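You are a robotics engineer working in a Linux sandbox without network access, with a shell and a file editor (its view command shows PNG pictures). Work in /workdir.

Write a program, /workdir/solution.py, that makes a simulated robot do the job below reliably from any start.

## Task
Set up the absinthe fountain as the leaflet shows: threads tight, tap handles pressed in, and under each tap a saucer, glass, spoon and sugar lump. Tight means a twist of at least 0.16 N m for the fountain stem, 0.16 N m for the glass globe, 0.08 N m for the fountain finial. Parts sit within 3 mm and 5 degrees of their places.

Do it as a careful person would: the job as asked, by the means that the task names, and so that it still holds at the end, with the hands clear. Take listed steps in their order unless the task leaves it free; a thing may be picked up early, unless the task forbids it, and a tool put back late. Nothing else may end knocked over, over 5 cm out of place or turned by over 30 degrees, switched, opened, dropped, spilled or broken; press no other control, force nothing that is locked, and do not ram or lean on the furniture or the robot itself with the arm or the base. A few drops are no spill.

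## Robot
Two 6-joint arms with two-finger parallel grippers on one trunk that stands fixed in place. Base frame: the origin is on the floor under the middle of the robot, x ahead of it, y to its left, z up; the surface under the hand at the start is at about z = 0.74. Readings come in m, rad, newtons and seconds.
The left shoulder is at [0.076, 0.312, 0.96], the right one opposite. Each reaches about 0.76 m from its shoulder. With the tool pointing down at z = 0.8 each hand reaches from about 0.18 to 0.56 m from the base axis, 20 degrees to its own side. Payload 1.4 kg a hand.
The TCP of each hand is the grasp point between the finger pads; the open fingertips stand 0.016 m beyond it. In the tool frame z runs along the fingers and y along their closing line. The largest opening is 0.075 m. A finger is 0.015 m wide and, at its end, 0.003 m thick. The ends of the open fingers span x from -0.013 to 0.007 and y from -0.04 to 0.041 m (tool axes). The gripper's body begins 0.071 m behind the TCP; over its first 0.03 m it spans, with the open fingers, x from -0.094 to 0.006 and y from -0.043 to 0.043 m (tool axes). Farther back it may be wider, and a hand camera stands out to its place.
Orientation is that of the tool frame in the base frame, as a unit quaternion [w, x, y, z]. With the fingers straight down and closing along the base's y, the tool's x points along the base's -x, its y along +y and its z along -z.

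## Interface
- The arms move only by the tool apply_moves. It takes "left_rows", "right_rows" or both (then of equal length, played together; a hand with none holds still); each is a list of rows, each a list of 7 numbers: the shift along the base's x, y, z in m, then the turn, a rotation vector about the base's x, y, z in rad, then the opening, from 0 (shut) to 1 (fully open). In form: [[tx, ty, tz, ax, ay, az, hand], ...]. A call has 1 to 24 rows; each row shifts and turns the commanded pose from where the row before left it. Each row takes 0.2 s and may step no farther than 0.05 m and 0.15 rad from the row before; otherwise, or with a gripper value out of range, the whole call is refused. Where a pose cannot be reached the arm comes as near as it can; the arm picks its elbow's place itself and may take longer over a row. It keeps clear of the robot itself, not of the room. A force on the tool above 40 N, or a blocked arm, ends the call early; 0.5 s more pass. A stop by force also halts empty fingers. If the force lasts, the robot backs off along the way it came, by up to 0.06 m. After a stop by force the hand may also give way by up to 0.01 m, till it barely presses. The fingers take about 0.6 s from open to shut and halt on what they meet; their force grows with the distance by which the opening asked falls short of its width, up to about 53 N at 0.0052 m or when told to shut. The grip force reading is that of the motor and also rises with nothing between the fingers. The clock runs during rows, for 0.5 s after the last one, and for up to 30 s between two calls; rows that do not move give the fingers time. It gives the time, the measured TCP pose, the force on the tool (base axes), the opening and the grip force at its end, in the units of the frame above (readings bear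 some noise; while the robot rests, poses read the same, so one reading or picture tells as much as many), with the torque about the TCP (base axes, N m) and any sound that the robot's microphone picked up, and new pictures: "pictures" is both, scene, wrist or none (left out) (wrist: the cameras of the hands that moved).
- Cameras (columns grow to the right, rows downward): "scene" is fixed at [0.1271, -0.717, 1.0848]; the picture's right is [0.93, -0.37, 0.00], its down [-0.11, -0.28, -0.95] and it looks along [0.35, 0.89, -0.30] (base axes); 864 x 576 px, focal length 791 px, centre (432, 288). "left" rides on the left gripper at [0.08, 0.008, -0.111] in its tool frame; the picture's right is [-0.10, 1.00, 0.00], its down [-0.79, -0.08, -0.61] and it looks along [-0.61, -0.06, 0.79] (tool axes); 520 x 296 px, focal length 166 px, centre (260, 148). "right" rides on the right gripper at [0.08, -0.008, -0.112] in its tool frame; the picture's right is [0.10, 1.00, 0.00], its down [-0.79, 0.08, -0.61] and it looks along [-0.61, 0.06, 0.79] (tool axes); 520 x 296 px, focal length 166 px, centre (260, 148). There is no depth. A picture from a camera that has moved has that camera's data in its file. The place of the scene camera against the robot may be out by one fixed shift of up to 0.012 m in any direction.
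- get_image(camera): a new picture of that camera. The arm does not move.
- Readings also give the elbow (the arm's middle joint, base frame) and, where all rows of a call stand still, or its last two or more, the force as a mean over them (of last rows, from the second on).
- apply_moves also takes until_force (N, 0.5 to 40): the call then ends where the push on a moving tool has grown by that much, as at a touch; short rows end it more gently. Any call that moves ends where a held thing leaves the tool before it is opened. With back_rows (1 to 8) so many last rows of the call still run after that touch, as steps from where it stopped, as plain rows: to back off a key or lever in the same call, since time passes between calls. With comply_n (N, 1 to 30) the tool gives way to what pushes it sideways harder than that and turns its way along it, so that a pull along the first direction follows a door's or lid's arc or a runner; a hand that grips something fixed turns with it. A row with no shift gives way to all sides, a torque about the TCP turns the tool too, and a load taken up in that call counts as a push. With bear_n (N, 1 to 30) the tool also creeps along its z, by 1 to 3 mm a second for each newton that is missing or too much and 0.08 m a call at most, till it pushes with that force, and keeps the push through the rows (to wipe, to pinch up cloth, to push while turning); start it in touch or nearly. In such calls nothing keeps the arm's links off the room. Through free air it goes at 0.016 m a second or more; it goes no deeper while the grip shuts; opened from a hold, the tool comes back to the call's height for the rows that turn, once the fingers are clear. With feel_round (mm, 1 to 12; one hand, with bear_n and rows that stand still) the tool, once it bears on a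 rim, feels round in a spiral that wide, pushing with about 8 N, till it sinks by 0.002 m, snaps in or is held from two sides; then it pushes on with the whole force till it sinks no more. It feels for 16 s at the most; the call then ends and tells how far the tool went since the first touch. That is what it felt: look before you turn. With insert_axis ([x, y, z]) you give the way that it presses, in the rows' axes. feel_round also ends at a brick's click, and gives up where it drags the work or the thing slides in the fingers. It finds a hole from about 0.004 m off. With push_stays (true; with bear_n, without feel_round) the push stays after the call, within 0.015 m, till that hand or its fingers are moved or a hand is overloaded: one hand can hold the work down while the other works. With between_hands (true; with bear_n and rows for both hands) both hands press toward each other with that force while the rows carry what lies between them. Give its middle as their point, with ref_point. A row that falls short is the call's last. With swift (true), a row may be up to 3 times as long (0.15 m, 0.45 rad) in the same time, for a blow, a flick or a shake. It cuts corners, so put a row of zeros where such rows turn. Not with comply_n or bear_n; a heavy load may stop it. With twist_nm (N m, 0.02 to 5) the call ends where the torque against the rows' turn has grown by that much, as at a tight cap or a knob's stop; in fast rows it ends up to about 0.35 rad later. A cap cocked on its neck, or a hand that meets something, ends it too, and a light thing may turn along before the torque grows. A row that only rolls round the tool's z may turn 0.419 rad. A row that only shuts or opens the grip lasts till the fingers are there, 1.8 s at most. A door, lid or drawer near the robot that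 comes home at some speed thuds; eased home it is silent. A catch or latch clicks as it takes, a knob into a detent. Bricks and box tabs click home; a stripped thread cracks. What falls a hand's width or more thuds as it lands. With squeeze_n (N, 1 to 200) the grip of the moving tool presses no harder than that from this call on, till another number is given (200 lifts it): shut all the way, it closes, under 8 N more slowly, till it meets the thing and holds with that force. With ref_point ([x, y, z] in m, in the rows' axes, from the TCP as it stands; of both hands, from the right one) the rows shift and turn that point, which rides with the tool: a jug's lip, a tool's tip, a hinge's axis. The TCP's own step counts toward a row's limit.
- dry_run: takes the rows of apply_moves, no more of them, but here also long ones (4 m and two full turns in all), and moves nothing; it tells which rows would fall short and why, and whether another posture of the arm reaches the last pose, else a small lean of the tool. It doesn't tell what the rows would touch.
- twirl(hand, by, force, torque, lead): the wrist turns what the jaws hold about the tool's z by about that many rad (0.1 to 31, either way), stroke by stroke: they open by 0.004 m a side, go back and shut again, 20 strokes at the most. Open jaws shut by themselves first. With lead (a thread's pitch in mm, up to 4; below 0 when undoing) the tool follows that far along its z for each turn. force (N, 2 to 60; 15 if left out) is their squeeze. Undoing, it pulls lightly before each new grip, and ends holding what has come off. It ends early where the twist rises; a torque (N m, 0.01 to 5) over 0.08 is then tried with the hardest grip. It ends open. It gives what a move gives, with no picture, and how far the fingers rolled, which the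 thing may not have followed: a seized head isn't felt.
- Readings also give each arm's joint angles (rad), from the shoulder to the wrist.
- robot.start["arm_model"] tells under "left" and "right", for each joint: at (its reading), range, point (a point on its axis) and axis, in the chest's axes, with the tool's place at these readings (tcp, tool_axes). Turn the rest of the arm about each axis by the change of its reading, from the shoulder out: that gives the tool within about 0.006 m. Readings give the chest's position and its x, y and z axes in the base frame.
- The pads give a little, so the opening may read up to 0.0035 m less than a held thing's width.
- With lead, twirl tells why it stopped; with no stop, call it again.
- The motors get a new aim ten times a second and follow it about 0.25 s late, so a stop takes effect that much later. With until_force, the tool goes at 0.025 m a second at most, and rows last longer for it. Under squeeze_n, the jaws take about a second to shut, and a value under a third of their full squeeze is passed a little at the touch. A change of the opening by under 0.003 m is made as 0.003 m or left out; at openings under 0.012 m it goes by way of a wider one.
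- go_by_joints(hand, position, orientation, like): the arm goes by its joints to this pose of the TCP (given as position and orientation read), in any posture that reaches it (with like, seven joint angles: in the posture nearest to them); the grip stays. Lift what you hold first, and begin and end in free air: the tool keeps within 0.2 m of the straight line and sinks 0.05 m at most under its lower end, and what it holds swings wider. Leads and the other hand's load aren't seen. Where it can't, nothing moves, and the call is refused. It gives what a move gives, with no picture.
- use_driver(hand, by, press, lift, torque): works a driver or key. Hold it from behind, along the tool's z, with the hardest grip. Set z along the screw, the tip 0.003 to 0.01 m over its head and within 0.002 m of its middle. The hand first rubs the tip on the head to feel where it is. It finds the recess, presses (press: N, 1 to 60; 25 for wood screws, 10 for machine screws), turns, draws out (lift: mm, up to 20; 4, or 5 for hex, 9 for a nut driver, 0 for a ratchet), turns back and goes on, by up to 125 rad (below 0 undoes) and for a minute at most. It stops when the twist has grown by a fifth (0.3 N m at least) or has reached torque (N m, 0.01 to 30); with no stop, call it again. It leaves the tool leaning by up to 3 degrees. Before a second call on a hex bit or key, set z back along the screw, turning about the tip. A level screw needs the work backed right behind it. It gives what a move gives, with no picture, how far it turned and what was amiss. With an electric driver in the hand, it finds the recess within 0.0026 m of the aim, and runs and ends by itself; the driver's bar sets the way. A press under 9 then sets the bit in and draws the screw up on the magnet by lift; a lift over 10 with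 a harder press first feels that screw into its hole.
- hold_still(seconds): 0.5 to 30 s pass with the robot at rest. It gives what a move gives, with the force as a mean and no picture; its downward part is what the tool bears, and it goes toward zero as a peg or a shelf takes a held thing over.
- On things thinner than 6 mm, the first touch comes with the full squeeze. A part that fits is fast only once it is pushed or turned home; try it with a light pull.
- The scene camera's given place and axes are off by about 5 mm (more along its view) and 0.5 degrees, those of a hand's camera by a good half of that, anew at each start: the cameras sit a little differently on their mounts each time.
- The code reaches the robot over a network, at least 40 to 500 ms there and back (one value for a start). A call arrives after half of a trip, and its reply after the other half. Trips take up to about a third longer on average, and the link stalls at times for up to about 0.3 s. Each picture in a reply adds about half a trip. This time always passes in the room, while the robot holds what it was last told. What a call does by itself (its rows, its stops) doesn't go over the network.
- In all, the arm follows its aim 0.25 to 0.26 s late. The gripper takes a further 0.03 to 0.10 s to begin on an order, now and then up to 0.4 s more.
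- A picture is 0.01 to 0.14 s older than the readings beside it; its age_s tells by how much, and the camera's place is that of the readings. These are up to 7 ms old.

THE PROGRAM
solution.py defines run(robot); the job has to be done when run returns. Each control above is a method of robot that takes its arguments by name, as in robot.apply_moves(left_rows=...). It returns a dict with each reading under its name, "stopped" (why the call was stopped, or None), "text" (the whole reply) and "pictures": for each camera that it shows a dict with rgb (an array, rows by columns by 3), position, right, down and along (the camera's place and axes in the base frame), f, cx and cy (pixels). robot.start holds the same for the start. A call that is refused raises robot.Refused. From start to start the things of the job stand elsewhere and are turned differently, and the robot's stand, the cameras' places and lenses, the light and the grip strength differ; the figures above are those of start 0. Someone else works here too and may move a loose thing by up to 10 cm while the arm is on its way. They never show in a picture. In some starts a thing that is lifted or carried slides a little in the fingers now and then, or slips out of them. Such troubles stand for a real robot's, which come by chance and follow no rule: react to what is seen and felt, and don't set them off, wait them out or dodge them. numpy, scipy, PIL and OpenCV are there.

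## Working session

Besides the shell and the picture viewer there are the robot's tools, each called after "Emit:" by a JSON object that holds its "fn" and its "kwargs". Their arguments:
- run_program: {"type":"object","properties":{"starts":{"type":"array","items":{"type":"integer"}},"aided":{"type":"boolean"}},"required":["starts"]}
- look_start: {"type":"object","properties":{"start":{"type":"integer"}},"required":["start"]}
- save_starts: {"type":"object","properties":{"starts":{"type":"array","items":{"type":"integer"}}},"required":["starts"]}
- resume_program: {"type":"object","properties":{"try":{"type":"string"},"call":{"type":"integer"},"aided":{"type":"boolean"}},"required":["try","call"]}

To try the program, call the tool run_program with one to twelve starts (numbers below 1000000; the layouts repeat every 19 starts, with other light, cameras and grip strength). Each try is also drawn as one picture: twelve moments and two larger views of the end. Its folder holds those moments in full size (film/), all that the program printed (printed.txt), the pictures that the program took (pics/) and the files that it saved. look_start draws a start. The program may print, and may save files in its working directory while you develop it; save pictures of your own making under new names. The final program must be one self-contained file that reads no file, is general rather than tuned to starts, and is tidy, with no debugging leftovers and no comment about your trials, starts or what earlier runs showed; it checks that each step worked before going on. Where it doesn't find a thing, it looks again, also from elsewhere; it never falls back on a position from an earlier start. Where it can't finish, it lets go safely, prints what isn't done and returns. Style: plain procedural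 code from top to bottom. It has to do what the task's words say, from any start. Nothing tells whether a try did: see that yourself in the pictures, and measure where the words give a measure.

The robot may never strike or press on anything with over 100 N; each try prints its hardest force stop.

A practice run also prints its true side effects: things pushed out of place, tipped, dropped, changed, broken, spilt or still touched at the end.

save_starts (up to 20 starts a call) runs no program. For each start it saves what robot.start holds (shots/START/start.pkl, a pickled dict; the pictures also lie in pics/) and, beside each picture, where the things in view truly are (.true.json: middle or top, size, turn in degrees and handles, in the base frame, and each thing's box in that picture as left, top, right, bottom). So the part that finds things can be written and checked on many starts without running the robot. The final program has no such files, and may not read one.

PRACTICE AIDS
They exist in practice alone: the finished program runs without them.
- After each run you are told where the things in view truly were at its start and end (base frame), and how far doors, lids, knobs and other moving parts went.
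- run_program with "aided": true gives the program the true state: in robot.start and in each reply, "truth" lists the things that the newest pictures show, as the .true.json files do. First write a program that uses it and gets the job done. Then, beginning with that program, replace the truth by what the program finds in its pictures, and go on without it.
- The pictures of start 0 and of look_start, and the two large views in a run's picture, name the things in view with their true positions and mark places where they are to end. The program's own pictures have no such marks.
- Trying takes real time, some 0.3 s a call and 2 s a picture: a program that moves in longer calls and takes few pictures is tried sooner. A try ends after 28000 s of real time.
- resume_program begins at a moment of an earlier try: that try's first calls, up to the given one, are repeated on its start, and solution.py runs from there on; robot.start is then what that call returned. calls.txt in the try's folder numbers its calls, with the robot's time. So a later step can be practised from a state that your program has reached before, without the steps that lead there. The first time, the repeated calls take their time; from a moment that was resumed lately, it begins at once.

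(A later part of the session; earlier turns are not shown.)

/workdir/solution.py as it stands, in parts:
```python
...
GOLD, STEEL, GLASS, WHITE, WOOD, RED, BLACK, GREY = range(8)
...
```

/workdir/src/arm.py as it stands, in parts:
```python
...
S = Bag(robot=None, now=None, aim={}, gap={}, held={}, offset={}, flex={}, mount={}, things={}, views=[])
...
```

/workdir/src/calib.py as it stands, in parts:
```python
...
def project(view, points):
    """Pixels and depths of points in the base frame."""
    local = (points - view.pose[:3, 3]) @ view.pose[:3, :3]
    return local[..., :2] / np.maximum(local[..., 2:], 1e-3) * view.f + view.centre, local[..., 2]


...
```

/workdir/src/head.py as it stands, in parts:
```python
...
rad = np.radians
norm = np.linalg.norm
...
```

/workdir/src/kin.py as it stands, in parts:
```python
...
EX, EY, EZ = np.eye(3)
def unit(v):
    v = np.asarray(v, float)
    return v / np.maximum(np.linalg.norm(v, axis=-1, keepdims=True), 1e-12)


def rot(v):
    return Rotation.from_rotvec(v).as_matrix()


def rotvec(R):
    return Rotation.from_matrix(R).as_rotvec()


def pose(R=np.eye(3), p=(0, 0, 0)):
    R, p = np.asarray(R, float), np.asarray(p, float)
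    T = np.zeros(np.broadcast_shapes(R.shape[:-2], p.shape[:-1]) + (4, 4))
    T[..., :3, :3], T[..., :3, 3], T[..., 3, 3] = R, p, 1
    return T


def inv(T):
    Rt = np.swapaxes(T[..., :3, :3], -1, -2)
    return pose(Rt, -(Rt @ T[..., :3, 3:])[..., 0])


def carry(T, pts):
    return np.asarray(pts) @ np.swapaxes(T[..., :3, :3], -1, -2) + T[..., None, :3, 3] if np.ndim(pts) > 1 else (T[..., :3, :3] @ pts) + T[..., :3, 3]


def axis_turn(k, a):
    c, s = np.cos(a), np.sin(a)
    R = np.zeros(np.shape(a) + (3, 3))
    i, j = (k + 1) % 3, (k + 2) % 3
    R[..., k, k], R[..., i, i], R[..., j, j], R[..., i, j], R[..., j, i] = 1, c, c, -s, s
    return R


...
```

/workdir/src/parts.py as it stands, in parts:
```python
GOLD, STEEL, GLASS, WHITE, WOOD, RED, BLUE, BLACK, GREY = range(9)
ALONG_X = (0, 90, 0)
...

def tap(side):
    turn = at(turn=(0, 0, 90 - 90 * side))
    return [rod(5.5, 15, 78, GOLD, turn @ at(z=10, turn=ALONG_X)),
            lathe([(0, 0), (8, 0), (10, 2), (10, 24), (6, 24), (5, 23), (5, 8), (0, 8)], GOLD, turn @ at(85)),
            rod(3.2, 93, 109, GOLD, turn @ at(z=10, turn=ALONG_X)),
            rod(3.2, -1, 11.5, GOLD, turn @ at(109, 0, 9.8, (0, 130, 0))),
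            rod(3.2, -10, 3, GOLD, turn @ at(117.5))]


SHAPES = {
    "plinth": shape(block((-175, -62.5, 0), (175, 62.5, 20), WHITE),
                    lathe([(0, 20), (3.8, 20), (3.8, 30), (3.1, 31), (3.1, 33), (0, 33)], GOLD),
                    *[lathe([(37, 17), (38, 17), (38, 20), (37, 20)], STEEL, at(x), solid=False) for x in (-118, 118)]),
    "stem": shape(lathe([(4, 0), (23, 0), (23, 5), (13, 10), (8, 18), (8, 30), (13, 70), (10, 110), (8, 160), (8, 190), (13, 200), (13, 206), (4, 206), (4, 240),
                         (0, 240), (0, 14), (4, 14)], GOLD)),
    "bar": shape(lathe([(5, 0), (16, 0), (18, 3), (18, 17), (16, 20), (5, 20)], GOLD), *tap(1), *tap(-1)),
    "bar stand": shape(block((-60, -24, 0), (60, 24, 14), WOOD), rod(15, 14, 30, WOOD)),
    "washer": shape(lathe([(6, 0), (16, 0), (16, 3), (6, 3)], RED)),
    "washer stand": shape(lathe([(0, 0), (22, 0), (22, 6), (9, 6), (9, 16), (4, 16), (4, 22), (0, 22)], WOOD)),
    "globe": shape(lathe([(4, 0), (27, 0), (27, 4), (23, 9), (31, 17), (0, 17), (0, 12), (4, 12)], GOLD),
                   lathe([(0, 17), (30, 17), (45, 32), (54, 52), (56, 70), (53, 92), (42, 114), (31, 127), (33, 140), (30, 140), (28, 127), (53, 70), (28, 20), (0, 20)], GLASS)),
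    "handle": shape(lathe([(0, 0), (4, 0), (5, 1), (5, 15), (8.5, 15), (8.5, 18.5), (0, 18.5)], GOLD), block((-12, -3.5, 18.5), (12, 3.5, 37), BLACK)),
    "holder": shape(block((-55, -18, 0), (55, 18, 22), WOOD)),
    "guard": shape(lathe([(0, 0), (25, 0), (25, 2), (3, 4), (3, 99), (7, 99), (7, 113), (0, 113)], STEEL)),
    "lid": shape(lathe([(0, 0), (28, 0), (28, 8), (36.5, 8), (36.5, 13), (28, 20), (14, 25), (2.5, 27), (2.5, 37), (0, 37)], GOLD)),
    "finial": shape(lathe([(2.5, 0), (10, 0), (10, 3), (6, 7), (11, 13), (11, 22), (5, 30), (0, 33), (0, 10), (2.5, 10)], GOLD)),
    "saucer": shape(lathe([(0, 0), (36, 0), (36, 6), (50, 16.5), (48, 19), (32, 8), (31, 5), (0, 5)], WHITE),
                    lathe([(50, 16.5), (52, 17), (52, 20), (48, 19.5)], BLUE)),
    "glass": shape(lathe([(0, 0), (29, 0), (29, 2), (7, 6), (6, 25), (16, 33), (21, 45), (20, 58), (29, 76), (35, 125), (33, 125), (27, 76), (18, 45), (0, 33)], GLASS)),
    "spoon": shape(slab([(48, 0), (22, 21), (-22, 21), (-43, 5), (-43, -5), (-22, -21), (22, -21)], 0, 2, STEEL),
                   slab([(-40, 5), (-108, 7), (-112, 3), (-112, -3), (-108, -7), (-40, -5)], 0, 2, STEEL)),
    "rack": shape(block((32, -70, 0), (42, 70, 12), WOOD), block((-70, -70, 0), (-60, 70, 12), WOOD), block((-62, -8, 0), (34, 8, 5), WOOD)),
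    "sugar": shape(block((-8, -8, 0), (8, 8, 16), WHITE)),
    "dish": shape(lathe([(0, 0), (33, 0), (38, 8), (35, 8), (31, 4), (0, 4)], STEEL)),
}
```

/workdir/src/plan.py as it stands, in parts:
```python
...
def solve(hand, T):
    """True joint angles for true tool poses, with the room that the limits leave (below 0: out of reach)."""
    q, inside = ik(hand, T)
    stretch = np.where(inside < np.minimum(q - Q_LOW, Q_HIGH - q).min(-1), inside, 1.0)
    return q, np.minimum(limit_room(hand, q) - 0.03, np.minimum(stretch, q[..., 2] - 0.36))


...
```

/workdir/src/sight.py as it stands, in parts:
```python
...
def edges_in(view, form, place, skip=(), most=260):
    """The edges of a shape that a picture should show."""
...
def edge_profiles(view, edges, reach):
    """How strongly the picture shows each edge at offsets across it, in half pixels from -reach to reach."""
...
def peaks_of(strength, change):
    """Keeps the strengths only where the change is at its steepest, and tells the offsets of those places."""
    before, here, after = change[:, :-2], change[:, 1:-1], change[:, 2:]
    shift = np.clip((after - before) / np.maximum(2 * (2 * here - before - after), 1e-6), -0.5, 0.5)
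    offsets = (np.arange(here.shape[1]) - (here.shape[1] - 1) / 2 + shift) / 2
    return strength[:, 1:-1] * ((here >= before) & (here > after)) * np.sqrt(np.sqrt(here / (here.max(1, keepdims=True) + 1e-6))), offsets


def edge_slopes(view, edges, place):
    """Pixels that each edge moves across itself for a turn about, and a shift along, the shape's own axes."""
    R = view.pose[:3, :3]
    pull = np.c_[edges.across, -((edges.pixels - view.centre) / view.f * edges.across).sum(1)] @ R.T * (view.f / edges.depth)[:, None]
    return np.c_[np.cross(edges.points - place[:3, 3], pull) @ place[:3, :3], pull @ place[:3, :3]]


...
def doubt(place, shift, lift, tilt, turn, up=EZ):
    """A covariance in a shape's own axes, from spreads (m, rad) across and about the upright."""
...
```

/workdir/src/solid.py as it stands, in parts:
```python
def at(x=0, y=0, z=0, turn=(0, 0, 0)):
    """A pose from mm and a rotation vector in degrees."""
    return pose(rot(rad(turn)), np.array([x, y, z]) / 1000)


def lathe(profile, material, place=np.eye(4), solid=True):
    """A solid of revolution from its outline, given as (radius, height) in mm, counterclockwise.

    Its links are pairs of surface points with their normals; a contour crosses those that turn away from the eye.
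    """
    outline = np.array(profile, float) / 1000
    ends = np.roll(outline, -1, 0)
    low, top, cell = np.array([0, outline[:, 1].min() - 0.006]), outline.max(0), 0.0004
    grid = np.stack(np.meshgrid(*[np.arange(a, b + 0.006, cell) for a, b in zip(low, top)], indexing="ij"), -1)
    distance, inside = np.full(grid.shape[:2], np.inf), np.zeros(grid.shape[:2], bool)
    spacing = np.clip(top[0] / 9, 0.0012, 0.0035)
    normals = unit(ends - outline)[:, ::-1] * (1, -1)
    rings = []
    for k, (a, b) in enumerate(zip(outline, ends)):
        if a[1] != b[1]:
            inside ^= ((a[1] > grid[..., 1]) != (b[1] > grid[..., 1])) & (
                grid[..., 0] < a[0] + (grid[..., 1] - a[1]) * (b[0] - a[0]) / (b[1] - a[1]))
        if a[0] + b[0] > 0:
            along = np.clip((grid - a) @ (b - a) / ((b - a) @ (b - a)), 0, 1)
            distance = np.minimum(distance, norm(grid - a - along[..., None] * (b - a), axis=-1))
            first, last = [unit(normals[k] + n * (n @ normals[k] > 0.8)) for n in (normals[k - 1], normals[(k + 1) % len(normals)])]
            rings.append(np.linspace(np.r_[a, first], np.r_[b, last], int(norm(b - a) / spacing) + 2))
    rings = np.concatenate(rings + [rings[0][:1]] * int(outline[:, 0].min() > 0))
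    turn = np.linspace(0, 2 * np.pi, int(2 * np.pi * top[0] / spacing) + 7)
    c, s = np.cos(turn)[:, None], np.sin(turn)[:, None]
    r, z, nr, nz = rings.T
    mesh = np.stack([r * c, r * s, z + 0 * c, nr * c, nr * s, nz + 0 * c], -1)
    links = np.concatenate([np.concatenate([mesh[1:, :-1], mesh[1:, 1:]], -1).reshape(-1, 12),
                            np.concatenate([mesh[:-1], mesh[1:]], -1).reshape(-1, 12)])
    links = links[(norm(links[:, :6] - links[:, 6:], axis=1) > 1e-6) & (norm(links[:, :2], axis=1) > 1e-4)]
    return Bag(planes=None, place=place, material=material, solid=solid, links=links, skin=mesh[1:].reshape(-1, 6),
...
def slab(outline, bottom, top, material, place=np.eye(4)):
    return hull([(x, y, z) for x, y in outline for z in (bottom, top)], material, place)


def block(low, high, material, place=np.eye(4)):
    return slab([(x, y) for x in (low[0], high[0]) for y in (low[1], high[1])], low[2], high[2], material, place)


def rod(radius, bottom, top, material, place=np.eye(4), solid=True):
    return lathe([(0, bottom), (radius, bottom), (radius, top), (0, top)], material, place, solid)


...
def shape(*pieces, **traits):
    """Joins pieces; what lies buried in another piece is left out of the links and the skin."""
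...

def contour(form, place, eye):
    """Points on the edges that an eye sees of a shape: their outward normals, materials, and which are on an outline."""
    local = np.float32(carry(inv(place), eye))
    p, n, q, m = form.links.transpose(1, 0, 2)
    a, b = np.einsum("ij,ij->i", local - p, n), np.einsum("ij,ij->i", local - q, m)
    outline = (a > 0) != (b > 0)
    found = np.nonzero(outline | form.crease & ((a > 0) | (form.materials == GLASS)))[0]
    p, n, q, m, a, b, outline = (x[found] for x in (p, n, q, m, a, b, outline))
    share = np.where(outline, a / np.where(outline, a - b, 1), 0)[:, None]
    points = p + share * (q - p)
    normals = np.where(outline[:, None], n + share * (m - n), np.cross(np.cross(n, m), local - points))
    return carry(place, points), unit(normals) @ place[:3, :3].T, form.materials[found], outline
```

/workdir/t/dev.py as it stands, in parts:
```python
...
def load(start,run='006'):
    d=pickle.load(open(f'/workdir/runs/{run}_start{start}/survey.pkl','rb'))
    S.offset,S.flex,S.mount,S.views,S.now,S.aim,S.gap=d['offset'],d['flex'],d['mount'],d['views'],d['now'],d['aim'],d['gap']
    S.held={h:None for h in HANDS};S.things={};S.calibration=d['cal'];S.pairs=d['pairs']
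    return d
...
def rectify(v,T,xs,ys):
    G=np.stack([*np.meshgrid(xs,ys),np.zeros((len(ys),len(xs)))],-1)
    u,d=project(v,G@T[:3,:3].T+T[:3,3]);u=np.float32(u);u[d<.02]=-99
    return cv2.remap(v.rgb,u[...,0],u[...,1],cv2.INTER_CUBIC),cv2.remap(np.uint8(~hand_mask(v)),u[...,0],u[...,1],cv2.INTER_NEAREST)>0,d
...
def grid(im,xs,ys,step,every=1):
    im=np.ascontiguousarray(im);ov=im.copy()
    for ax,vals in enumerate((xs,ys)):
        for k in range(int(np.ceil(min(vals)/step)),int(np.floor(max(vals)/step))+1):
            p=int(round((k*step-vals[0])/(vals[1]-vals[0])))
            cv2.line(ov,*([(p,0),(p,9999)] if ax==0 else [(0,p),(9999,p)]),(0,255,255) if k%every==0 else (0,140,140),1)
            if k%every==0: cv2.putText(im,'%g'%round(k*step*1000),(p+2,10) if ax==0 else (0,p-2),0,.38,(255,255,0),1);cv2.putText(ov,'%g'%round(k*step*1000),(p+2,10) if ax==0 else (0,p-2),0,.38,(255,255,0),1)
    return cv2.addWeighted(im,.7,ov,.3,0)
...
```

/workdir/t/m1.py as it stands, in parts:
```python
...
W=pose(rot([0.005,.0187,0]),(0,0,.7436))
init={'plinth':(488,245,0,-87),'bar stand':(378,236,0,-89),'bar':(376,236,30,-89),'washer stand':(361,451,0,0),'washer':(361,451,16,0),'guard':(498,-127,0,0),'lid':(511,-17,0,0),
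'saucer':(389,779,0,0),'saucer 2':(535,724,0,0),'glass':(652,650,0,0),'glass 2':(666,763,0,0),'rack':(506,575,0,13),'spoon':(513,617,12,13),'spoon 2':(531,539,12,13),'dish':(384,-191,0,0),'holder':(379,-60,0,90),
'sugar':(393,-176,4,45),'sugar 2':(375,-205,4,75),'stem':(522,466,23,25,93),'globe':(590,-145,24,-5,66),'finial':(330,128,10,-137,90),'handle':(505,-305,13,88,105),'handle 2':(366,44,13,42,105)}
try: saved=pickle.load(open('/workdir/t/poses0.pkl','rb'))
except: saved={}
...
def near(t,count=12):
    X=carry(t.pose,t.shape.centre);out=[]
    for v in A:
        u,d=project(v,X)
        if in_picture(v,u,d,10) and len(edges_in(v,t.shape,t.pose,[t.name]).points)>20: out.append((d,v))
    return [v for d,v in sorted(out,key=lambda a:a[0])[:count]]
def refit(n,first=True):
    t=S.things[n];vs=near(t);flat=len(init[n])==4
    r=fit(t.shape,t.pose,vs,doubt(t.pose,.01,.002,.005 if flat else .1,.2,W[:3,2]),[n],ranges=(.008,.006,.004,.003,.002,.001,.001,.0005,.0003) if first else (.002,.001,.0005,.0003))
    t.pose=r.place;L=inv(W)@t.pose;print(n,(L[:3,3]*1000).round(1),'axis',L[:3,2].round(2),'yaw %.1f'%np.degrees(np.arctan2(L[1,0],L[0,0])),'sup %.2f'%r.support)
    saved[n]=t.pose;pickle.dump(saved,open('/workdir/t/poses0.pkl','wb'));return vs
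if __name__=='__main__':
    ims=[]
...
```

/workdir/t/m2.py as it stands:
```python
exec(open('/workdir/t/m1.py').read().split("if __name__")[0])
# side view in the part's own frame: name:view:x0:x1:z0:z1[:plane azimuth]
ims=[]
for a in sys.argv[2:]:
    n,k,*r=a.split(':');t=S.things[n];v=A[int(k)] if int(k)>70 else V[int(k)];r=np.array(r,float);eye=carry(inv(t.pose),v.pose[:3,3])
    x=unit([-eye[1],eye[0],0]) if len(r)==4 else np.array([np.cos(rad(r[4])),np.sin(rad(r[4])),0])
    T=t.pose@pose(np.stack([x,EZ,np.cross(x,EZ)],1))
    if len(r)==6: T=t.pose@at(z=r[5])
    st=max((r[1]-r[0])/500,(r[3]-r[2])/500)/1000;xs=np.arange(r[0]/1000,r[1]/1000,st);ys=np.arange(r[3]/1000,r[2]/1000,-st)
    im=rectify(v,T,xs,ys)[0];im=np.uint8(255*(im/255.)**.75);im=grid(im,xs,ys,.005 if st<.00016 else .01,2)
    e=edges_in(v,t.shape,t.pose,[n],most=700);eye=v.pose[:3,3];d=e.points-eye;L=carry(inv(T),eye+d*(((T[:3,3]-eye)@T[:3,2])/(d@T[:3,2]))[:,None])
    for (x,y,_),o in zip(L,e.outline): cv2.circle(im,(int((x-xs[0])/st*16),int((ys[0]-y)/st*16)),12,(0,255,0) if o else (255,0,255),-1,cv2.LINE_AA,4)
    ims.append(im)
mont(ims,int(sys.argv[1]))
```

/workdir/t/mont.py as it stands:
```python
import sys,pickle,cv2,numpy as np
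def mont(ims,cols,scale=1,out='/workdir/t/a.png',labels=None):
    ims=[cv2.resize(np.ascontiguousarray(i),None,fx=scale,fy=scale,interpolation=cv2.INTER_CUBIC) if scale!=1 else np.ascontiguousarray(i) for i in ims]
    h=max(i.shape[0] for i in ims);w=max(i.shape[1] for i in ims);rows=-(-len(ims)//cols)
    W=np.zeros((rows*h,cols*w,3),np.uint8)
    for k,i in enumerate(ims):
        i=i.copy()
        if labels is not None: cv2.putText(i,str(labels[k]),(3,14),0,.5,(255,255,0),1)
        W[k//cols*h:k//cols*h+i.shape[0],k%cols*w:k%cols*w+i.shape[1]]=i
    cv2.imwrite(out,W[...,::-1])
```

View /workdir/t/a.png

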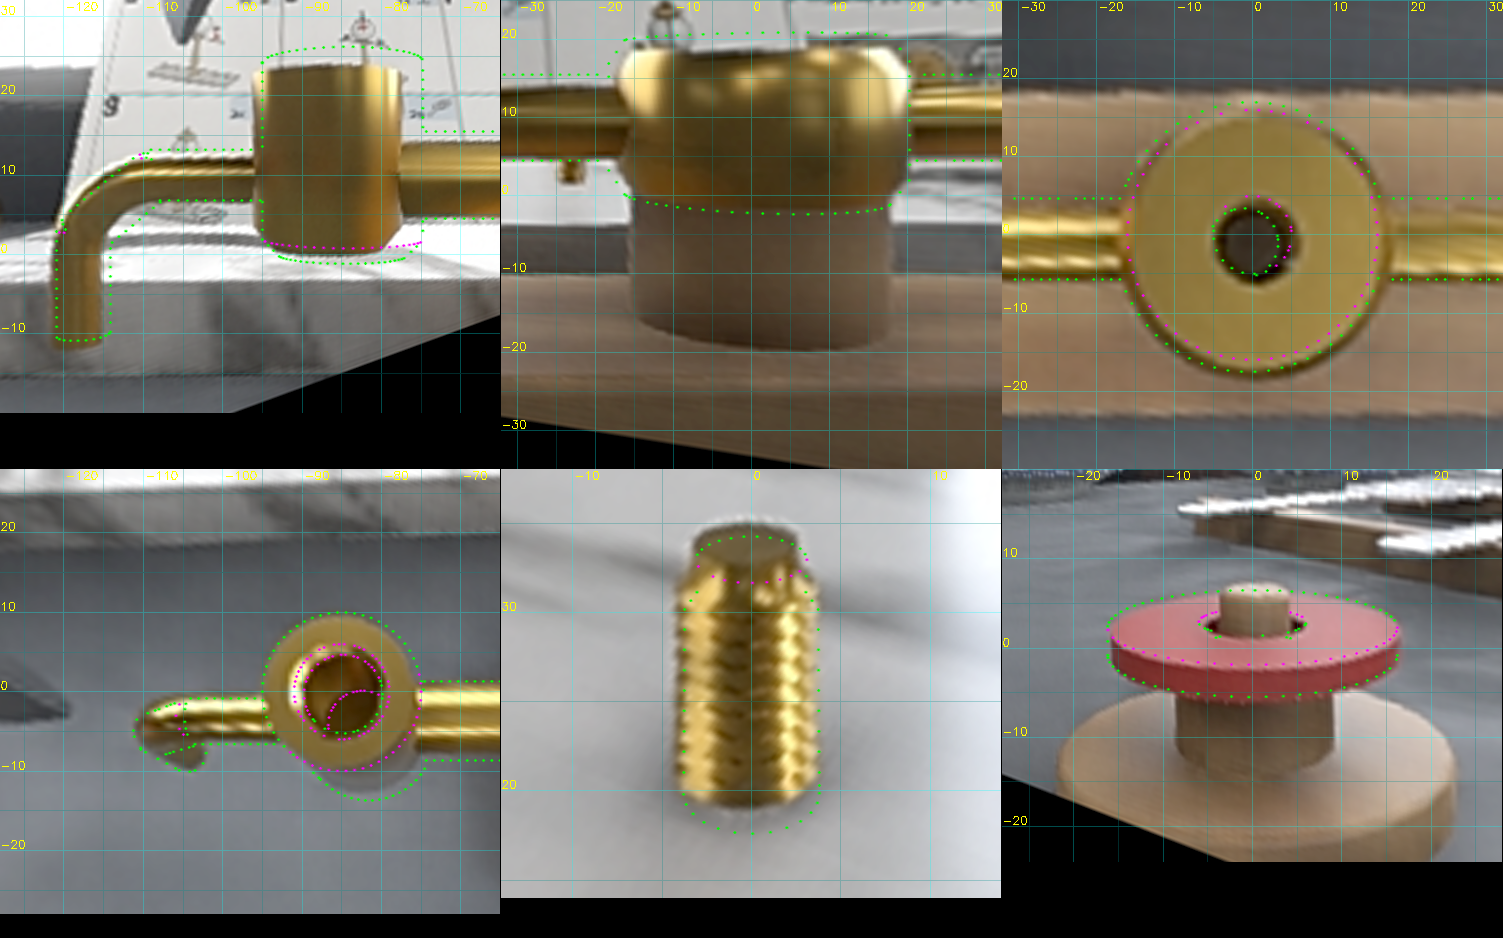

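```bash
cd /workdir; cat > t/m3.py <<'EOF'
exec(open('/workdir/t/m1.py').read().split("if __name__")[0])
import re
exec(open('/workdir/src/solid.py').read().split('def contour')[1].join(['def contour2','']).replace("return carry(place, points), unit(normals) @ place[:3, :3].T, form.materials[found], outline","return carry(place,points),found"))
TAG=re.compile(r'(?<![\w.])(\d+\.?\d*)([a-zA-Z]{1,2})\b')
def tune(src,names,sd=2.,count=10,widths=(.002,.0015,.001,.0007,.0005,.0003),lift=.002):
    P={t:float(n)+.0137 for n,t in TAG.findall(src)[::-1]};tags=list(P);x0=np.array([P[t] for t in tags]);x=x0.copy()
    def build(x):
        globals()['rng']=np.random.default_rng(0)
        return eval(TAG.sub(lambda m:'(%r)'%float(x[tags.index(m[2])]),src))
    things=[S.things[n] for n in names];views=[near(t,count) for t in things];starts=[t.pose.copy() for t in things];n=len(x)
    for width in widths:
        form=build(x);pert=[build(x+.002*e) for e in np.eye(n)]
        H=np.zeros((n+6*len(things),)*2);g=np.zeros(len(H));H[:n,:n]=np.eye(n)/sd**2;g[:n]=-(x-x0)/sd**2;sup=[]
        for k,t in enumerate(things):
            t.shape=form;I=np.r_[:n,n+6*k:n+6*k+6];pr=np.linalg.inv(doubt(starts[k],.005,lift,.005 if len(init[t.name])==4 else .1,.1,W[:3,2]));mv=inv(starts[k])@t.pose
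            H[np.ix_(I[n:],I[n:])]+=pr;g[I[n:]]-=pr@np.r_[rotvec(mv[:3,:3]),mv[:3,3]]
            for v in views[k]:
                e=edges_in(v,form,t.pose,[t.name],most=600)
                if len(e.points)<8: continue
                P0,f0=contour2(form,t.pose,v.pose[:3,3]);j=np.array([np.argmin(norm(P0-p,axis=1)) for p in e.points]);D=np.zeros((len(j),n))
                for i,f in enumerate(pert):
                    if len(f.links)!=len(form.links): continue
                    P1,f1=contour2(f,t.pose,v.pose[:3,3]);m=np.clip(np.searchsorted(f1,f0[j]),0,len(f1)-1)
                    D[:,i]=np.clip(((project(v,P1[m])[0]-e.pixels)*e.across).sum(1)/.002*(f1[m]==f0[j]),-8,8)
                scale=v.f/np.median(e.depth);sigma=np.hypot(width*scale,.7)
                st,off=peaks_of(*edge_profiles(v,e,int(min(2.2*sigma+2,24))));ws=st*np.exp(-.5*(off/sigma)**2);b=np.arange(len(ws)),ws.argmax(1)
                w=ws[b]**2/(ws.sum(1)+.05)/.4**2/3;miss=off[b];sup.append((st*np.exp(-.5*(off/np.hypot(.8,.0005*scale))**2)).max(1).mean())
                J=np.c_[D,edge_slopes(v,e,t.pose),e.across];A_=J.T@(J*w[:,None]);A_[-2:,-2:]+=np.eye(2)/np.hypot(.3,.0005*scale)**2;bb=J.T@(w*miss)
                sh=A_[:-2,-2:]@np.linalg.inv(A_[-2:,-2:]);H[np.ix_(I,I)]+=A_[:-2,:-2]-sh@A_[-2:,:-2];g[I]+=bb[:-2]-sh@bb[-2:]
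        d=np.linalg.solve(H,g);x+=d[:n]
        for k,t in enumerate(things): s=d[n+6*k:n+6*k+6];t.pose=t.pose@pose(rot(s[:3]),s[3:])
    e=np.sqrt(np.diag(np.linalg.inv(H)))
    print(names[0],'sup %.2f'%np.mean(sup),'z',[round((inv(W)@t.pose)[2,3]*1000,1) for t in things],TAG.sub(lambda m:'%.1f'%x[tags.index(m[2])]+'?'*int(e[tags.index(m[2])]>.7),src),flush=True)
    for t in things: saved[t.name]=t.pose
    pickle.dump(saved,open('/workdir/t/poses0.pkl','wb'))
def tap2(s,a,b,c,d,e,f,g,h,i,j):
    turn=at(turn=(0,0,90-90*s))
    return [rod(a,15,78,GOLD,turn@at(z=b,turn=ALONG_X)),lathe([(0,c),(d-2,c),(d,c+3),(d,e),(6,e),(5,e-1),(5,8),(0,8)],GOLD,turn@at(f)),
            rod(g,93,111,GOLD,turn@at(z=h,turn=ALONG_X)),rod(g,-1,11,GOLD,turn@at(111,0,h-.3,(0,135,0))),rod(g,-j,3,GOLD,turn@at(i))]
M={
'plinth':("shape(block((-175L,-62.5W,0),(175L,62.5W,20h),WHITE),lathe([(0,20h),(3.8r,20h),(3.8r,30a),(3.1s,31b),(3.1s,33t),(0,33t)],GOLD),*[lathe([(37c,17d),(37c+1,17d),(37c+1,20h),(37c,20h)],STEEL,at(x),solid=False) for x in (-118x,118x)])",['plinth']),
'bar':("shape(lathe([(5.5A,0),(16B,0),(18C,4D),(18C,15E),(16F,18G),(5.5A,18G)],GOLD),*[p for s in (1,-1) for p in tap2(s,4.7a,9b,0.5c,9d,22.5e,86f,3g,9.5h,118i,11j)])",['bar']),
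'bar stand':("shape(block((-60L,-21W,0),(60L,21W,14h),WOOD),rod(16r,14h,30t,WOOD))",['bar stand']),
'washer':("shape(lathe([(5.5a,0),(16b,0),(16b,3h),(5.5a,3h)],RED))",['washer']),
'washer stand':("shape(lathe([(0,0),(22a,0),(22a,6b),(9c,6b),(9c,16d),(4e,16d),(4e,22f),(0,22f)],WOOD))",['washer stand']),
'handle':("shape(lathe([(0,0),(4a,0),(5b,1),(5b,15c),(8.5d,15c),(8.5d,18.5e),(0,18.5e)],GOLD),block((-12w,-3.5t,18.5e),(12w,3.5t,37h),BLACK))",['handle','handle 2']),
'holder':("shape(block((-55a,-19b,0),(55a,19b,20c),WOOD))",['holder']),
'guard':("shape(lathe([(0,0),(25a,0),(25a,2b),(3c,3d),(3c,99e),(7f,99e),(7f,113g),(0,113g)],STEEL))",['guard']),
'lid':("shape(lathe([(0,0),(29a,0),(29a,6b),(36.5c,6b),(36.5c,13d),(28,20e),(14,25f),(2.5g,27h),(2.5g,37i),(0,37i)],GOLD))",['lid']),
'finial':("shape(lathe([(2.3a,0),(9.5b,0),(9.5b,3c),(6d,7),(11e,13f),(11e,22g),(5h,30),(0,33i),(0,10),(2.3a,10)],GOLD))",['finial']),
'saucer':("shape(lathe([(0,0),(35a,0),(36b,6c),(50,16.5),(48d,19e),(32f,8g),(31h,5i),(0,5i)],WHITE),lathe([(50,16.5),(52j,17k),(52j,20l),(48d,19e+.5)],BLUE))",['saucer','saucer 2']),
'spoon':("shape(slab([(48a,0),(22b,21c),(-22d,21c),(-43e,5f),(-43e,-5f),(-22d,-21c),(22b,-21c)],0,2,STEEL),slab([(-40,5f),(-108,7g),(-112h,3),(-112h,-3),(-108,-7g),(-40,-5f)],0,2,STEEL))",['spoon','spoon 2']),
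'rack':("shape(block((32a,-70b,0),(42c,70b,12h),WOOD),block((-70d,-70b,0),(-60e,70b,12h),WOOD),block((-60e-2,-8f,0),(32a+2,8f,5g),WOOD))",['rack']),
'dish':("shape(lathe([(0,0),(33a,0),(38b,7c),(38b-2,8d),(31e,4f),(0,4f)],STEEL))",['dish']),
}
if __name__=='__main__':
    for n in sys.argv[1:] or M: tune(*M[n])
EOF
time python3 t/m3.py 2>&1 | tail -30; python3 t/m2.py 3 stem:23:-40:40:-10:130 stem:23:-40:40:120:250 stem:26:-30:30:170:250 glass:27:-45:45:-8:135 globe:58:-68:68:-8:150 globe:57:-68:68:-8:150
```

```text
plinth sup 0.37 z [np.float64(-0.9)] shape(block((-175.0?,-63.2,0),(175.0?,63.2,19.4),WHITE),lathe([(0,19.4),(3.3,19.4),(3.3,30.9),(2.8,31.2),(2.8,32.5),(0,32.5)],GOLD),*[lathe([(36.1,17.0?),(36.1+1,17.0?),(36.1+1,19.4),(36.1,19.4)],STEEL,at(x),solid=False) for x in (-117.2,117.2)])
bar sup 0.27 z [np.float64(30.0)] shape(lathe([(4.9,0),(15.0,0),(17.6,3.3),(17.6,14.8?),(16.7,18.7),(4.9,18.7)],GOLD),*[p for s in (1,-1) for p in tap2(s,4.8,9.2,0.1,9.4,22.4,86.5,3.0?,9.7,118.0?,11.9)])
bar stand sup 0.31 z [np.float64(-1.2)] shape(block((-60.0,-23.5,0),(60.0,23.5,15.3),WOOD),rod(15.8,15.3,31.1,WOOD))
washer sup 0.46 z [np.float64(13.6)] shape(lathe([(5.4,0),(15.8,0),(15.8,2.9),(5.4,2.9)],RED))
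washer stand sup 0.38 z [np.float64(-2.4)] shape(lathe([(0,0),(21.6,0),(21.6,5.9),(8.6,5.9),(8.6,19.6),(4.0,19.6),(4.0,22.9),(0,22.9)],WOOD))
handle sup 0.39 z [np.float64(13.9), np.float64(11.3)] shape(lathe([(0,0),(3.9,0),(4.4,1),(4.4,13.6),(7.7,13.6),(7.7,16.8),(0,16.8)],GOLD),block((-10.7,-2.6,16.8),(10.7,2.6,34.8),BLACK))
holder sup 0.43 z [np.float64(-0.0)] shape(block((-51.4,-19.8,0),(51.4,19.8,17.5),WOOD))
guard sup 0.41 z [np.float64(4.4)] shape(lathe([(0,0),(25.1,0),(25.1,0.1),(2.8,2.1),(2.8,97.1),(6.5,97.1),(6.5,108.4),(0,108.4)],STEEL))
lid sup 0.32 z [np.float64(-0.2)] shape(lathe([(0,0),(27.6,0),(27.6,7.4),(36.0,7.4),(36.0,15.6),(28,21.3),(14,26.6),(1.8,27.7),(1.8,35.9),(0,35.9)],GOLD))
finial sup 0.41 z [np.float64(9.7)] shape(lathe([(2.3,0),(9.0,0),(9.0,3.2),(6.6,7),(10.7,12.2),(10.7,22.5),(4.7,30),(0,33.0),(0,10),(2.3,10)],GOLD))
saucer sup 0.41 z [np.float64(-3.4), np.float64(-2.2)] shape(lathe([(0,0),(32.5,0),(35.1?,5.0?),(50,16.5),(48.8,17.9),(32.8,6.0),(33.6,5.7),(0,5.7)],WHITE),lathe([(50,16.5),(52.5,16.2),(52.5,18.4),(48.8,17.9+.5)],BLUE))
spoon sup 0.39 z [np.float64(11.0), np.float64(11.1)] shape(slab([(47.3,0),(19.7,21.0),(-27.4,21.0),(-42.7,4.6),(-42.7,-4.6),(-27.4,-21.0),(19.7,-21.0)],0,2,STEEL),slab([(-40,4.6),(-108,6.6),(-110.8,3),(-110.8,-3),(-108,-6.6),(-40,-4.6)],0,2,STEEL))
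rack sup 0.40 z [np.float64(-1.3)] shape(block((32.1?,-70.0?,0),(36.7?,70.0?,11.5),WOOD),block((-67.3?,-70.0?,0),(-57.9?,70.0?,11.5),WOOD),block((-57.9?-2,-7.8,0),(32.1?+2,7.8,3.6),WOOD))
dish sup 0.32 z [np.float64(-0.8)] shape(lathe([(0,0),(34.4,0),(39.0,7.0),(39.0-2,7.7),(32.6,3.3),(0,3.3)],STEEL))
real	0m27.262s
user	0m26.995s
sys	0m0.261s
```

View /workdir/t/a.png

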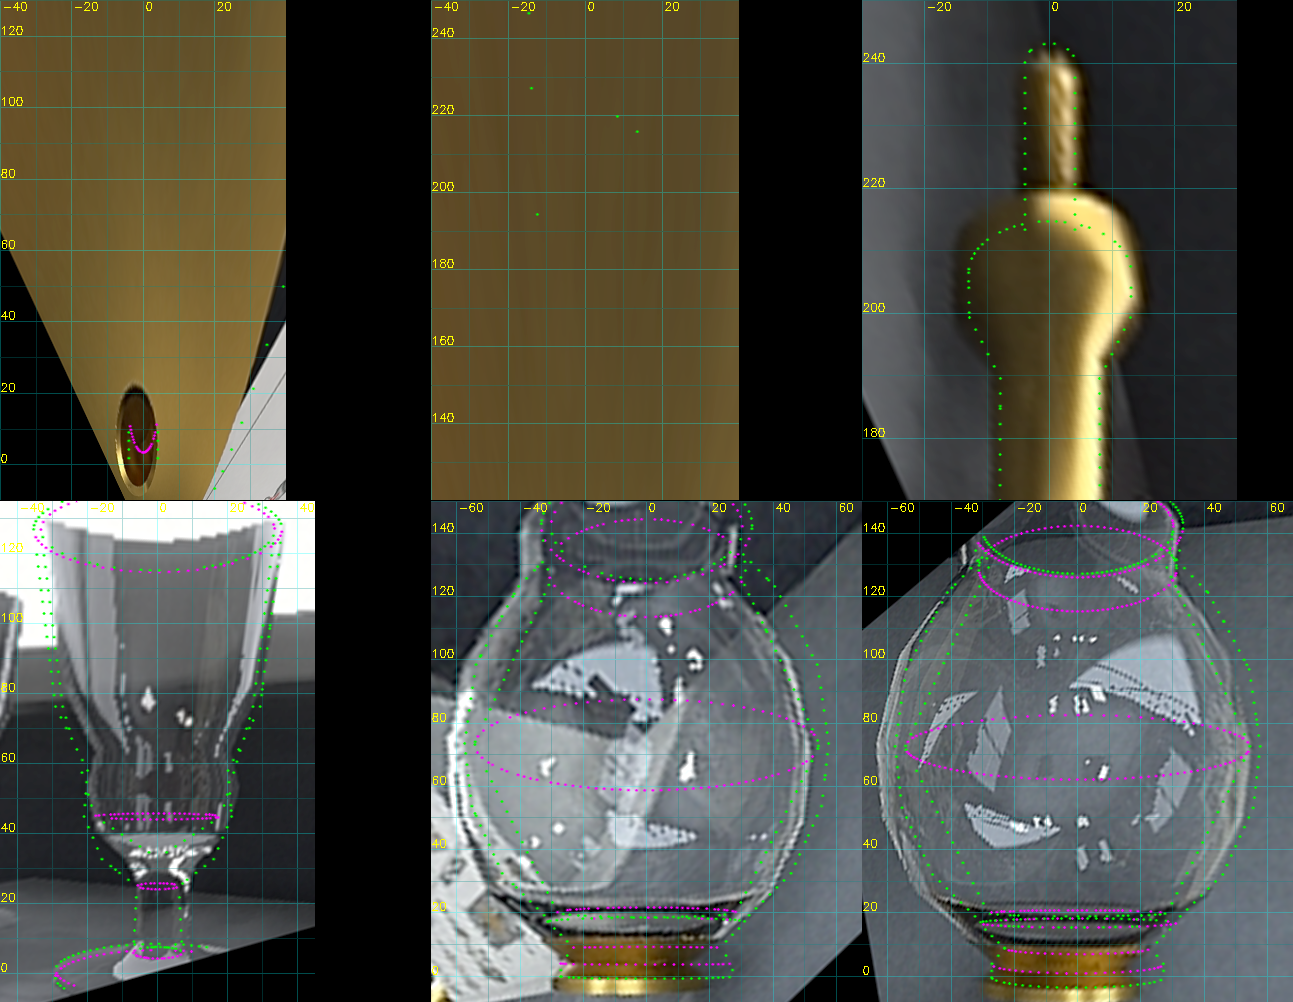

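```bash
cd /workdir; cat > t/m4.py <<'EOF'
exec(open('/workdir/t/dev.py').read())
def scene(st):
    p=pickle.load(open(f'/workdir/shots/{st}/start.pkl','rb'))['pictures']['scene'];U,_,V=np.linalg.svd(np.array([p['right'],p['down'],p['along']]).T)
    return Bag(rgb=p['rgb'],f=p['f'],centre=np.array([p['cx'],p['cy']])-.5,pose=pose(U@V,p['position']))
hand_mask=lambda v:np.zeros(v.rgb.shape[:2],bool)
if len(sys.argv)<2:
  for name in ('globe','stem','absinthe glass','lid'):
    L=[]
    for st in range(19):
        v=scene(st)
        for t in json.load(open(f'/workdir/shots/{st}/pics/000_scene.true.json'))['things']:
            if name in t['name']:
                d=v.pose[:3,3]-t['centre'];L.append((round(norm(d)/v.f*1000,2),st,t['tilt'],int(np.degrees(np.arcsin(d[2]/norm(d))))))
    print(name,[tuple(map(float,l)) for l in sorted(L)[:12]])
else:
  ims=[]
  for a in sys.argv[1:]:
    st,name,r,h=a.split(':');v=scene(int(st));r=float(r)/1000;h=float(h)/1000
    t=min([t for t in json.load(open(f'/workdir/shots/{st}/pics/000_scene.true.json'))['things'] if name in t['name']],key=lambda t:norm(v.pose[:3,3]-t['centre']))
    X=np.array(t['centre']);ax=axis_turn(2,rad(0))@EZ;x=unit(np.cross(X-v.pose[:3,3],EZ));T=pose(np.stack([x,EZ,np.cross(x,EZ)],1),(*X[:2],.74))
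    s=(h+.03)/640;xs=np.arange(-r,r,s);ys=np.arange(h+.015,-.015,-s)
    ims.append(grid(np.uint8(255*(rectify(v,T,xs,ys)[0]/255.)**.75),xs,ys,.01,2))
  cv2.imwrite('/workdir/t/a.png',np.hstack([i[:640] for i in ims])[...,::-1])
EOF
python3 t/m4.py
```

```text
globe [(1.03, 0.0, 66.0, 20.0), (1.38, 4.0, 66.0, 25.0), (1.5, 2.0, 66.0, 33.0), (1.8, 13.0, 66.0, 52.0), (1.83, 7.0, 66.0, 50.0), (1.84, 3.0, 0.0, 56.0), (1.94, 9.0, 66.0, 37.0), (2.07, 6.0, 0.0, 59.0), (2.24, 12.0, 66.0, 50.0), (2.25, 18.0, 66.0, 31.0), (2.27, 8.0, 0.0, 51.0), (2.35, 16.0, 66.0, 40.0)]
stem [(1.72, 0.0, 92.0, 13.0), (1.73, 11.0, 91.0, 38.0), (1.79, 2.0, 91.0, 29.0), (1.82, 18.0, 0.0, 37.0), (1.84, 16.0, 0.0, 50.0), (1.86, 4.0, 91.0, 20.0), (1.95, 6.0, 0.0, 62.0), (1.96, 1.0, 91.0, 57.0), (1.99, 5.0, 0.0, 51.0), (2.2, 7.0, 0.0, 37.0), (2.23, 3.0, 0.0, 40.0), (2.24, 10.0, 91.0, 49.0)]
absinthe glass [(1.5, 11.0, 0.0, 42.0), (1.6, 11.0, 0.0, 39.0), (1.77, 18.0, 0.0, 42.0), (1.77, 18.0, 0.0, 42.0), (1.82, 1.0, 0.0, 60.0), (1.83, 1.0, 0.0, 60.0), (1.85, 4.0, 0.0, 18.0), (1.86, 2.0, 0.0, 26.0), (1.86, 16.0, 0.0, 55.0), (1.88, 0.0, 0.0, 10.0), (1.88, 16.0, 0.0, 54.0), (1.96, 5.0, 0.0, 58.0)]
lid [(1.08, 0.0, 0.0, 22.0), (1.26, 4.0, 0.0, 30.0), (1.37, 2.0, 0.0, 39.0), (1.8, 3.0, 0.0, 64.0), (1.83, 7.0, 0.0, 52.0), (1.84, 9.0, 0.0, 42.0), (1.86, 13.0, 0.0, 53.0), (2.07, 18.0, 0.0, 36.0), (2.1, 6.0, 0.0, 62.0), (2.18, 12.0, 0.0, 54.0), (2.21, 8.0, 0.0, 56.0), (2.27, 1.0, 0.0, 46.0)]
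```

```bash
cd /workdir; python3 - <<'EOF'
s=open('/workdir/src/solid.py').read()
s=s.replace("def lathe(profile, material, place=np.eye(4), solid=True):","def lathe(profile, material, place=np.eye(4), solid=True, inside_from=99):")
s=s.replace("""            rings.append(np.linspace(np.r_[a, first], np.r_[b, last], int(norm(b - a) / spacing) + 2))
""","""            if k < inside_from:
                rings.append(np.linspace(np.r_[a, first], np.r_[b, last], int(norm(b - a) / spacing) + 2))
""")
s=s.replace("""    Its links are pairs of surface points with their normals; a contour crosses those that turn away from the eye.
""","""    Its links are pairs of surface points with their normals; a contour crosses those that turn away from the eye.
    The stretches of the outline from inside_from on show no contour.
""")
open('/workdir/src/solid.py','w').write(s)
EOF
cat > t/m5.py <<'EOF'
exec(open('/workdir/t/m3.py').read().split("if __name__=='__main__':\n    for n in sys")[0])
S.things['globe'].pose=W@at(581,-137,24,(0,0,-5))@at(turn=(0,66,0))
tune("shape(lathe([(4.5a,0),(27b,0),(27b,4c),(23d,8e),(30f,17g),(0,17g),(0,12),(4.5a,12)],GOLD),lathe([(30f,17g),(42h,30),(53i,52),(56j,72),(52k,98),(42l,116),(31m,129),(33n,140o),(30,140o),(28,127),(53,70),(28,20)],GLASS,inside_from=8))",['globe'],3,widths=(.004,.003,.002,.0015,.001,.0007,.0005))
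tune("shape(lathe([(0,0),(29a,0),(29a,2),(7b,7),(6c,25),(17d,36),(20.5e,50),(19f,61),(28g,78),(32h,100),(35i,125j),(33,125j),(27,76),(18,45),(0,38)],GLASS,inside_from=11))",['glass','glass 2'],3)
tune("shape(lathe([(4.5a,0),(23b,0),(23b,5c),(13d,10),(8.5e,18),(8.5f,30),(11g,50),(13h,70),(12i,90),(10j,110),(9k,135),(8l,160),(8m,190),(15n,201o),(15n,208p),(4q,208p),(4q,240r),(0,240r),(0,14),(4.5a,14)],GOLD))",['stem'],3,14)
import subprocess
print([(k,round(float(norm(v.pose[:3,3]-carry(S.things['stem'].pose,np.array([0,0,.12])))),2),round(float(unit(v.pose[:3,3]-carry(S.things['stem'].pose,np.array([0,0,.12])))@S.things['stem'].pose[:3,2]),1)) for k,v in enumerate(V[:36]) if len(edges_in(v,SHAPES['stem'],S.things['stem'].pose,['stem']).points)>80])
EOF
python3 t/m5.py
```

```text
globe sup 0.27 z [np.float64(28.6)] shape(lathe([(5.3,0),(24.5,0),(24.5,3.9),(18.0?,3.5),(28.9,15.7),(0,15.7),(0,12),(5.3,12)],GOLD),lathe([(28.9,15.7),(41.8,30),(51.9,52),(54.1,72),(50.1,98),(40.5,116),(30.8,129),(32.7,139.4),(30,139.4),(28,127),(53,70),(28,20)],GLASS,inside_from=8))
glass sup 0.24 z [np.float64(0.8), np.float64(0.2)] shape(lathe([(0,0),(30.5,0),(30.5,2),(6.5,7),(5.8,25),(14.5,36),(20.6,50),(18.8,61),(26.0,78),(30.1,100),(32.9,123.7),(33,123.7),(27,76),(18,45),(0,38)],GLASS,inside_from=11))
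stem sup 0.36 z [np.float64(22.5)] shape(lathe([(4.3,0),(22.8,0),(22.8,5.0),(15.7,10),(10.9,18),(8.9,30),(9.2,50),(13.4,70),(15.5,90),(13.3,110),(9.9,135),(8.5,160),(8.3,190),(14.4,199.6),(14.4,209.0),(1.9,209.0),(1.9,242.8?),(0,242.8?),(0,14),(4.3,14)],GOLD))
[(0, 0.33, -0.9), (1, 0.35, -1.0), (5, 0.42, -0.8), (9, 0.38, -0.9), (15, 0.28, -0.7), (16, 0.25, -0.9), (17, 0.25, -0.6), (19, 0.2, -0.8), (20, 0.19, -1.0), (21, 0.17, -0.7), (22, 0.18, -0.6), (23, 0.18, -1.0), (24, 0.23, -0.5), (25, 0.21, -0.7), (26, 0.26, -0.3), (30, 0.25, -1.0), (31, 0.36, -1.0), (33, 0.32, -0.9), (35, 0.39, -0.8)]
```

```bash
cd /workdir; python3 - <<'EOF'
s=open('/workdir/src/parts.py').read()
s=s[:s.index('def tap(side)')]+'''def tap(side):
    turn = at(turn=(0, 0, 90 - 90 * side))
    return [rod(4.9, 15, 79, GOLD, turn @ at(z=9.2, turn=ALONG_X)),
            lathe([(0, 0), (7.4, 0), (9.3, 3), (9.3, 22.4), (5.8, 22.4), (4.8, 21.4), (4.8, 8), (0, 8)], GOLD, turn @ at(86)),
            rod(3, 93, 111, GOLD, turn @ at(z=9.5, turn=ALONG_X)),
            rod(3, -1, 11, GOLD, turn @ at(111, 0, 9.2, (0, 135, 0))),
            rod(3, -11.8, 3, GOLD, turn @ at(118))]


SHAPES = {
    "plinth": shape(block((-175, -62.5, 0), (175, 62.5, 20), WHITE),
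                    lathe([(0, 20), (3.7, 20), (3.7, 30.5), (2.9, 31.5), (2.9, 33), (0, 33)], GOLD),
                    *[lathe([(36.2, 17), (37.2, 17), (37.2, 20), (36.2, 20)], STEEL, at(x), solid=False) for x in (-117.5, 117.5)]),
    "stem": shape(lathe([(4.4, 0), (22.9, 0), (22.9, 5), (15.7, 10), (10.9, 18), (8.9, 30), (9.2, 50), (13.4, 70), (15.5, 90),
                         (13.3, 110), (9.9, 135), (8.5, 160), (8.3, 190), (14.4, 200), (14.4, 209), (4.4, 209), (4.4, 240),
                         (0, 240), (0, 14), (4.4, 14)], GOLD)),
    "bar": shape(lathe([(5.2, 0), (15.5, 0), (17.8, 3.5), (17.8, 15), (16.3, 18.4), (5.2, 18.4)], GOLD), *tap(1), *tap(-1)),
    "bar stand": shape(block((-60, -23.5, 0), (60, 23.5, 15.3), WOOD), rod(15.8, 15.3, 31.5, WOOD)),
    "washer": shape(lathe([(5.4, 0), (15.9, 0), (15.9, 3), (5.4, 3)], RED)),
    "washer stand": shape(lathe([(0, 0), (21.8, 0), (21.8, 6), (8.7, 6), (8.7, 16), (4, 16), (4, 23), (0, 23)], WOOD)),
    "globe": shape(lathe([(5, 0), (25, 0), (25, 4), (21, 7), (29, 16), (0, 16), (0, 12), (5, 12)], GOLD),
                   lathe([(29, 16), (42, 30), (52.5, 52), (55, 72), (50.5, 98), (40.5, 116), (31, 129), (33, 140), (30, 140),
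                          (28, 128), (47, 98), (52, 70), (39, 31), (28, 20)], GLASS, inside_from=8)),
    "handle": shape(lathe([(0, 0), (3.7, 0), (4.5, 1), (4.5, 13.7), (7.9, 13.7), (7.9, 17), (0, 17)], GOLD),
                    block((-10.8, -2.7, 17), (10.8, 2.7, 35), BLACK)),
    "holder": shape(block((-51.5, -20, 0), (51.5, 20, 18), WOOD)),
    "guard": shape(lathe([(0, 0), (25, 0), (25, 3), (2.9, 4.5), (2.9, 101), (6.7, 101), (6.7, 112.6), (0, 112.6)], STEEL)),
    "lid": shape(lathe([(0, 0), (27.8, 0), (27.8, 7.6), (36.2, 7.6), (36.2, 15.6), (28, 21.5), (14, 26.6), (2.2, 28), (2.2, 36.6),
                        (0, 36.6)], GOLD)),
    "finial": shape(lathe([(2.4, 0), (9.1, 0), (9.1, 3.2), (6.6, 7), (10.8, 12.2), (10.8, 22.5), (4.7, 30), (0, 33), (0, 10),
                           (2.4, 10)], GOLD)),
    "saucer": shape(lathe([(0, 0), (33.5, 0), (35, 6), (50, 17), (48.6, 19), (33, 8), (32, 5.5), (0, 5.5)], WHITE),
                    lathe([(50, 17), (52.2, 17), (52.2, 19.6), (48.6, 19.6)], BLUE)),
    "glass": shape(lathe([(0, 0), (30.5, 0), (30.5, 2), (6.5, 7), (5.8, 25), (14.5, 36), (20.6, 50), (18.8, 61), (26, 78),
                          (30.5, 100), (34, 124.5), (32, 124.5), (24, 78), (17, 50), (0, 38)], GLASS, inside_from=11)),
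    "spoon": shape(slab([(47.5, 0), (19.7, 21), (-27.4, 21), (-42.7, 4.6), (-42.7, -4.6), (-27.4, -21), (19.7, -21)], 0, 2, STEEL),
                   slab([(-40, 4.6), (-108, 6.6), (-111.3, 3), (-111.3, -3), (-108, -6.6), (-40, -4.6)], 0, 2, STEEL)),
    "rack": shape(block((30, -70, 0), (38, 70, 12), WOOD), block((-67, -70, 0), (-58, 70, 12), WOOD), block((-60, -8, 0), (32, 8, 4), WOOD)),
    "sugar": shape(block((-7.8, -7.8, 0), (7.8, 7.8, 16), WHITE)),
    "dish": shape(lathe([(0, 0), (34.4, 0), (39, 7.5), (37, 8.2), (32.6, 4), (0, 4)], STEEL)),
}
'''
open('/workdir/src/parts.py','w').write(s)
EOF
python3 t/m1.py globe glass stem guard saucer lid rack plinth| cut -c1-100; python3 t/m2.py 4 stem:24:-30:30:-8:125 stem:26:-25:25:170:250 globe:58:-65:65:-8:150 globe:57:-65:65:-8:150 glass:27:-45:45:-8:135 guard:52:-35:35:-8:120 saucer:12:-60:60:-20:40 rack:17:-100:70:-90:90:0:12
```

```text
globe [ 579.3 -135.6   28.6] axis [ 0.91 -0.09  0.41] yaw 19.8 sup 0.29
glass [650.1 652.6   0.3] axis [-0.01  0.    1.  ] yaw 0.2 sup 0.25
stem [521.1 467.9  22.3] axis [ 0.91  0.41 -0.04] yaw -155.2 sup 0.38
guard [ 497.6 -126.5    1.2] axis [-0.  0.  1.] yaw 0.2 sup 0.39
saucer [387.  779.8  -4.2] axis [-0.    0.01  1.  ] yaw -0.1 sup 0.39
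lid [511.8 -17.    0.2] axis [-0.01  0.    1.  ] yaw -1.9 sup 0.40
rack [504.5 574.3  -1.8] axis [0.01 0.   1.  ] yaw 12.9 sup 0.40
plinth [488.  247.3  -1.2] axis [-0.01  0.    1.  ] yaw -87.1 sup 0.38
```

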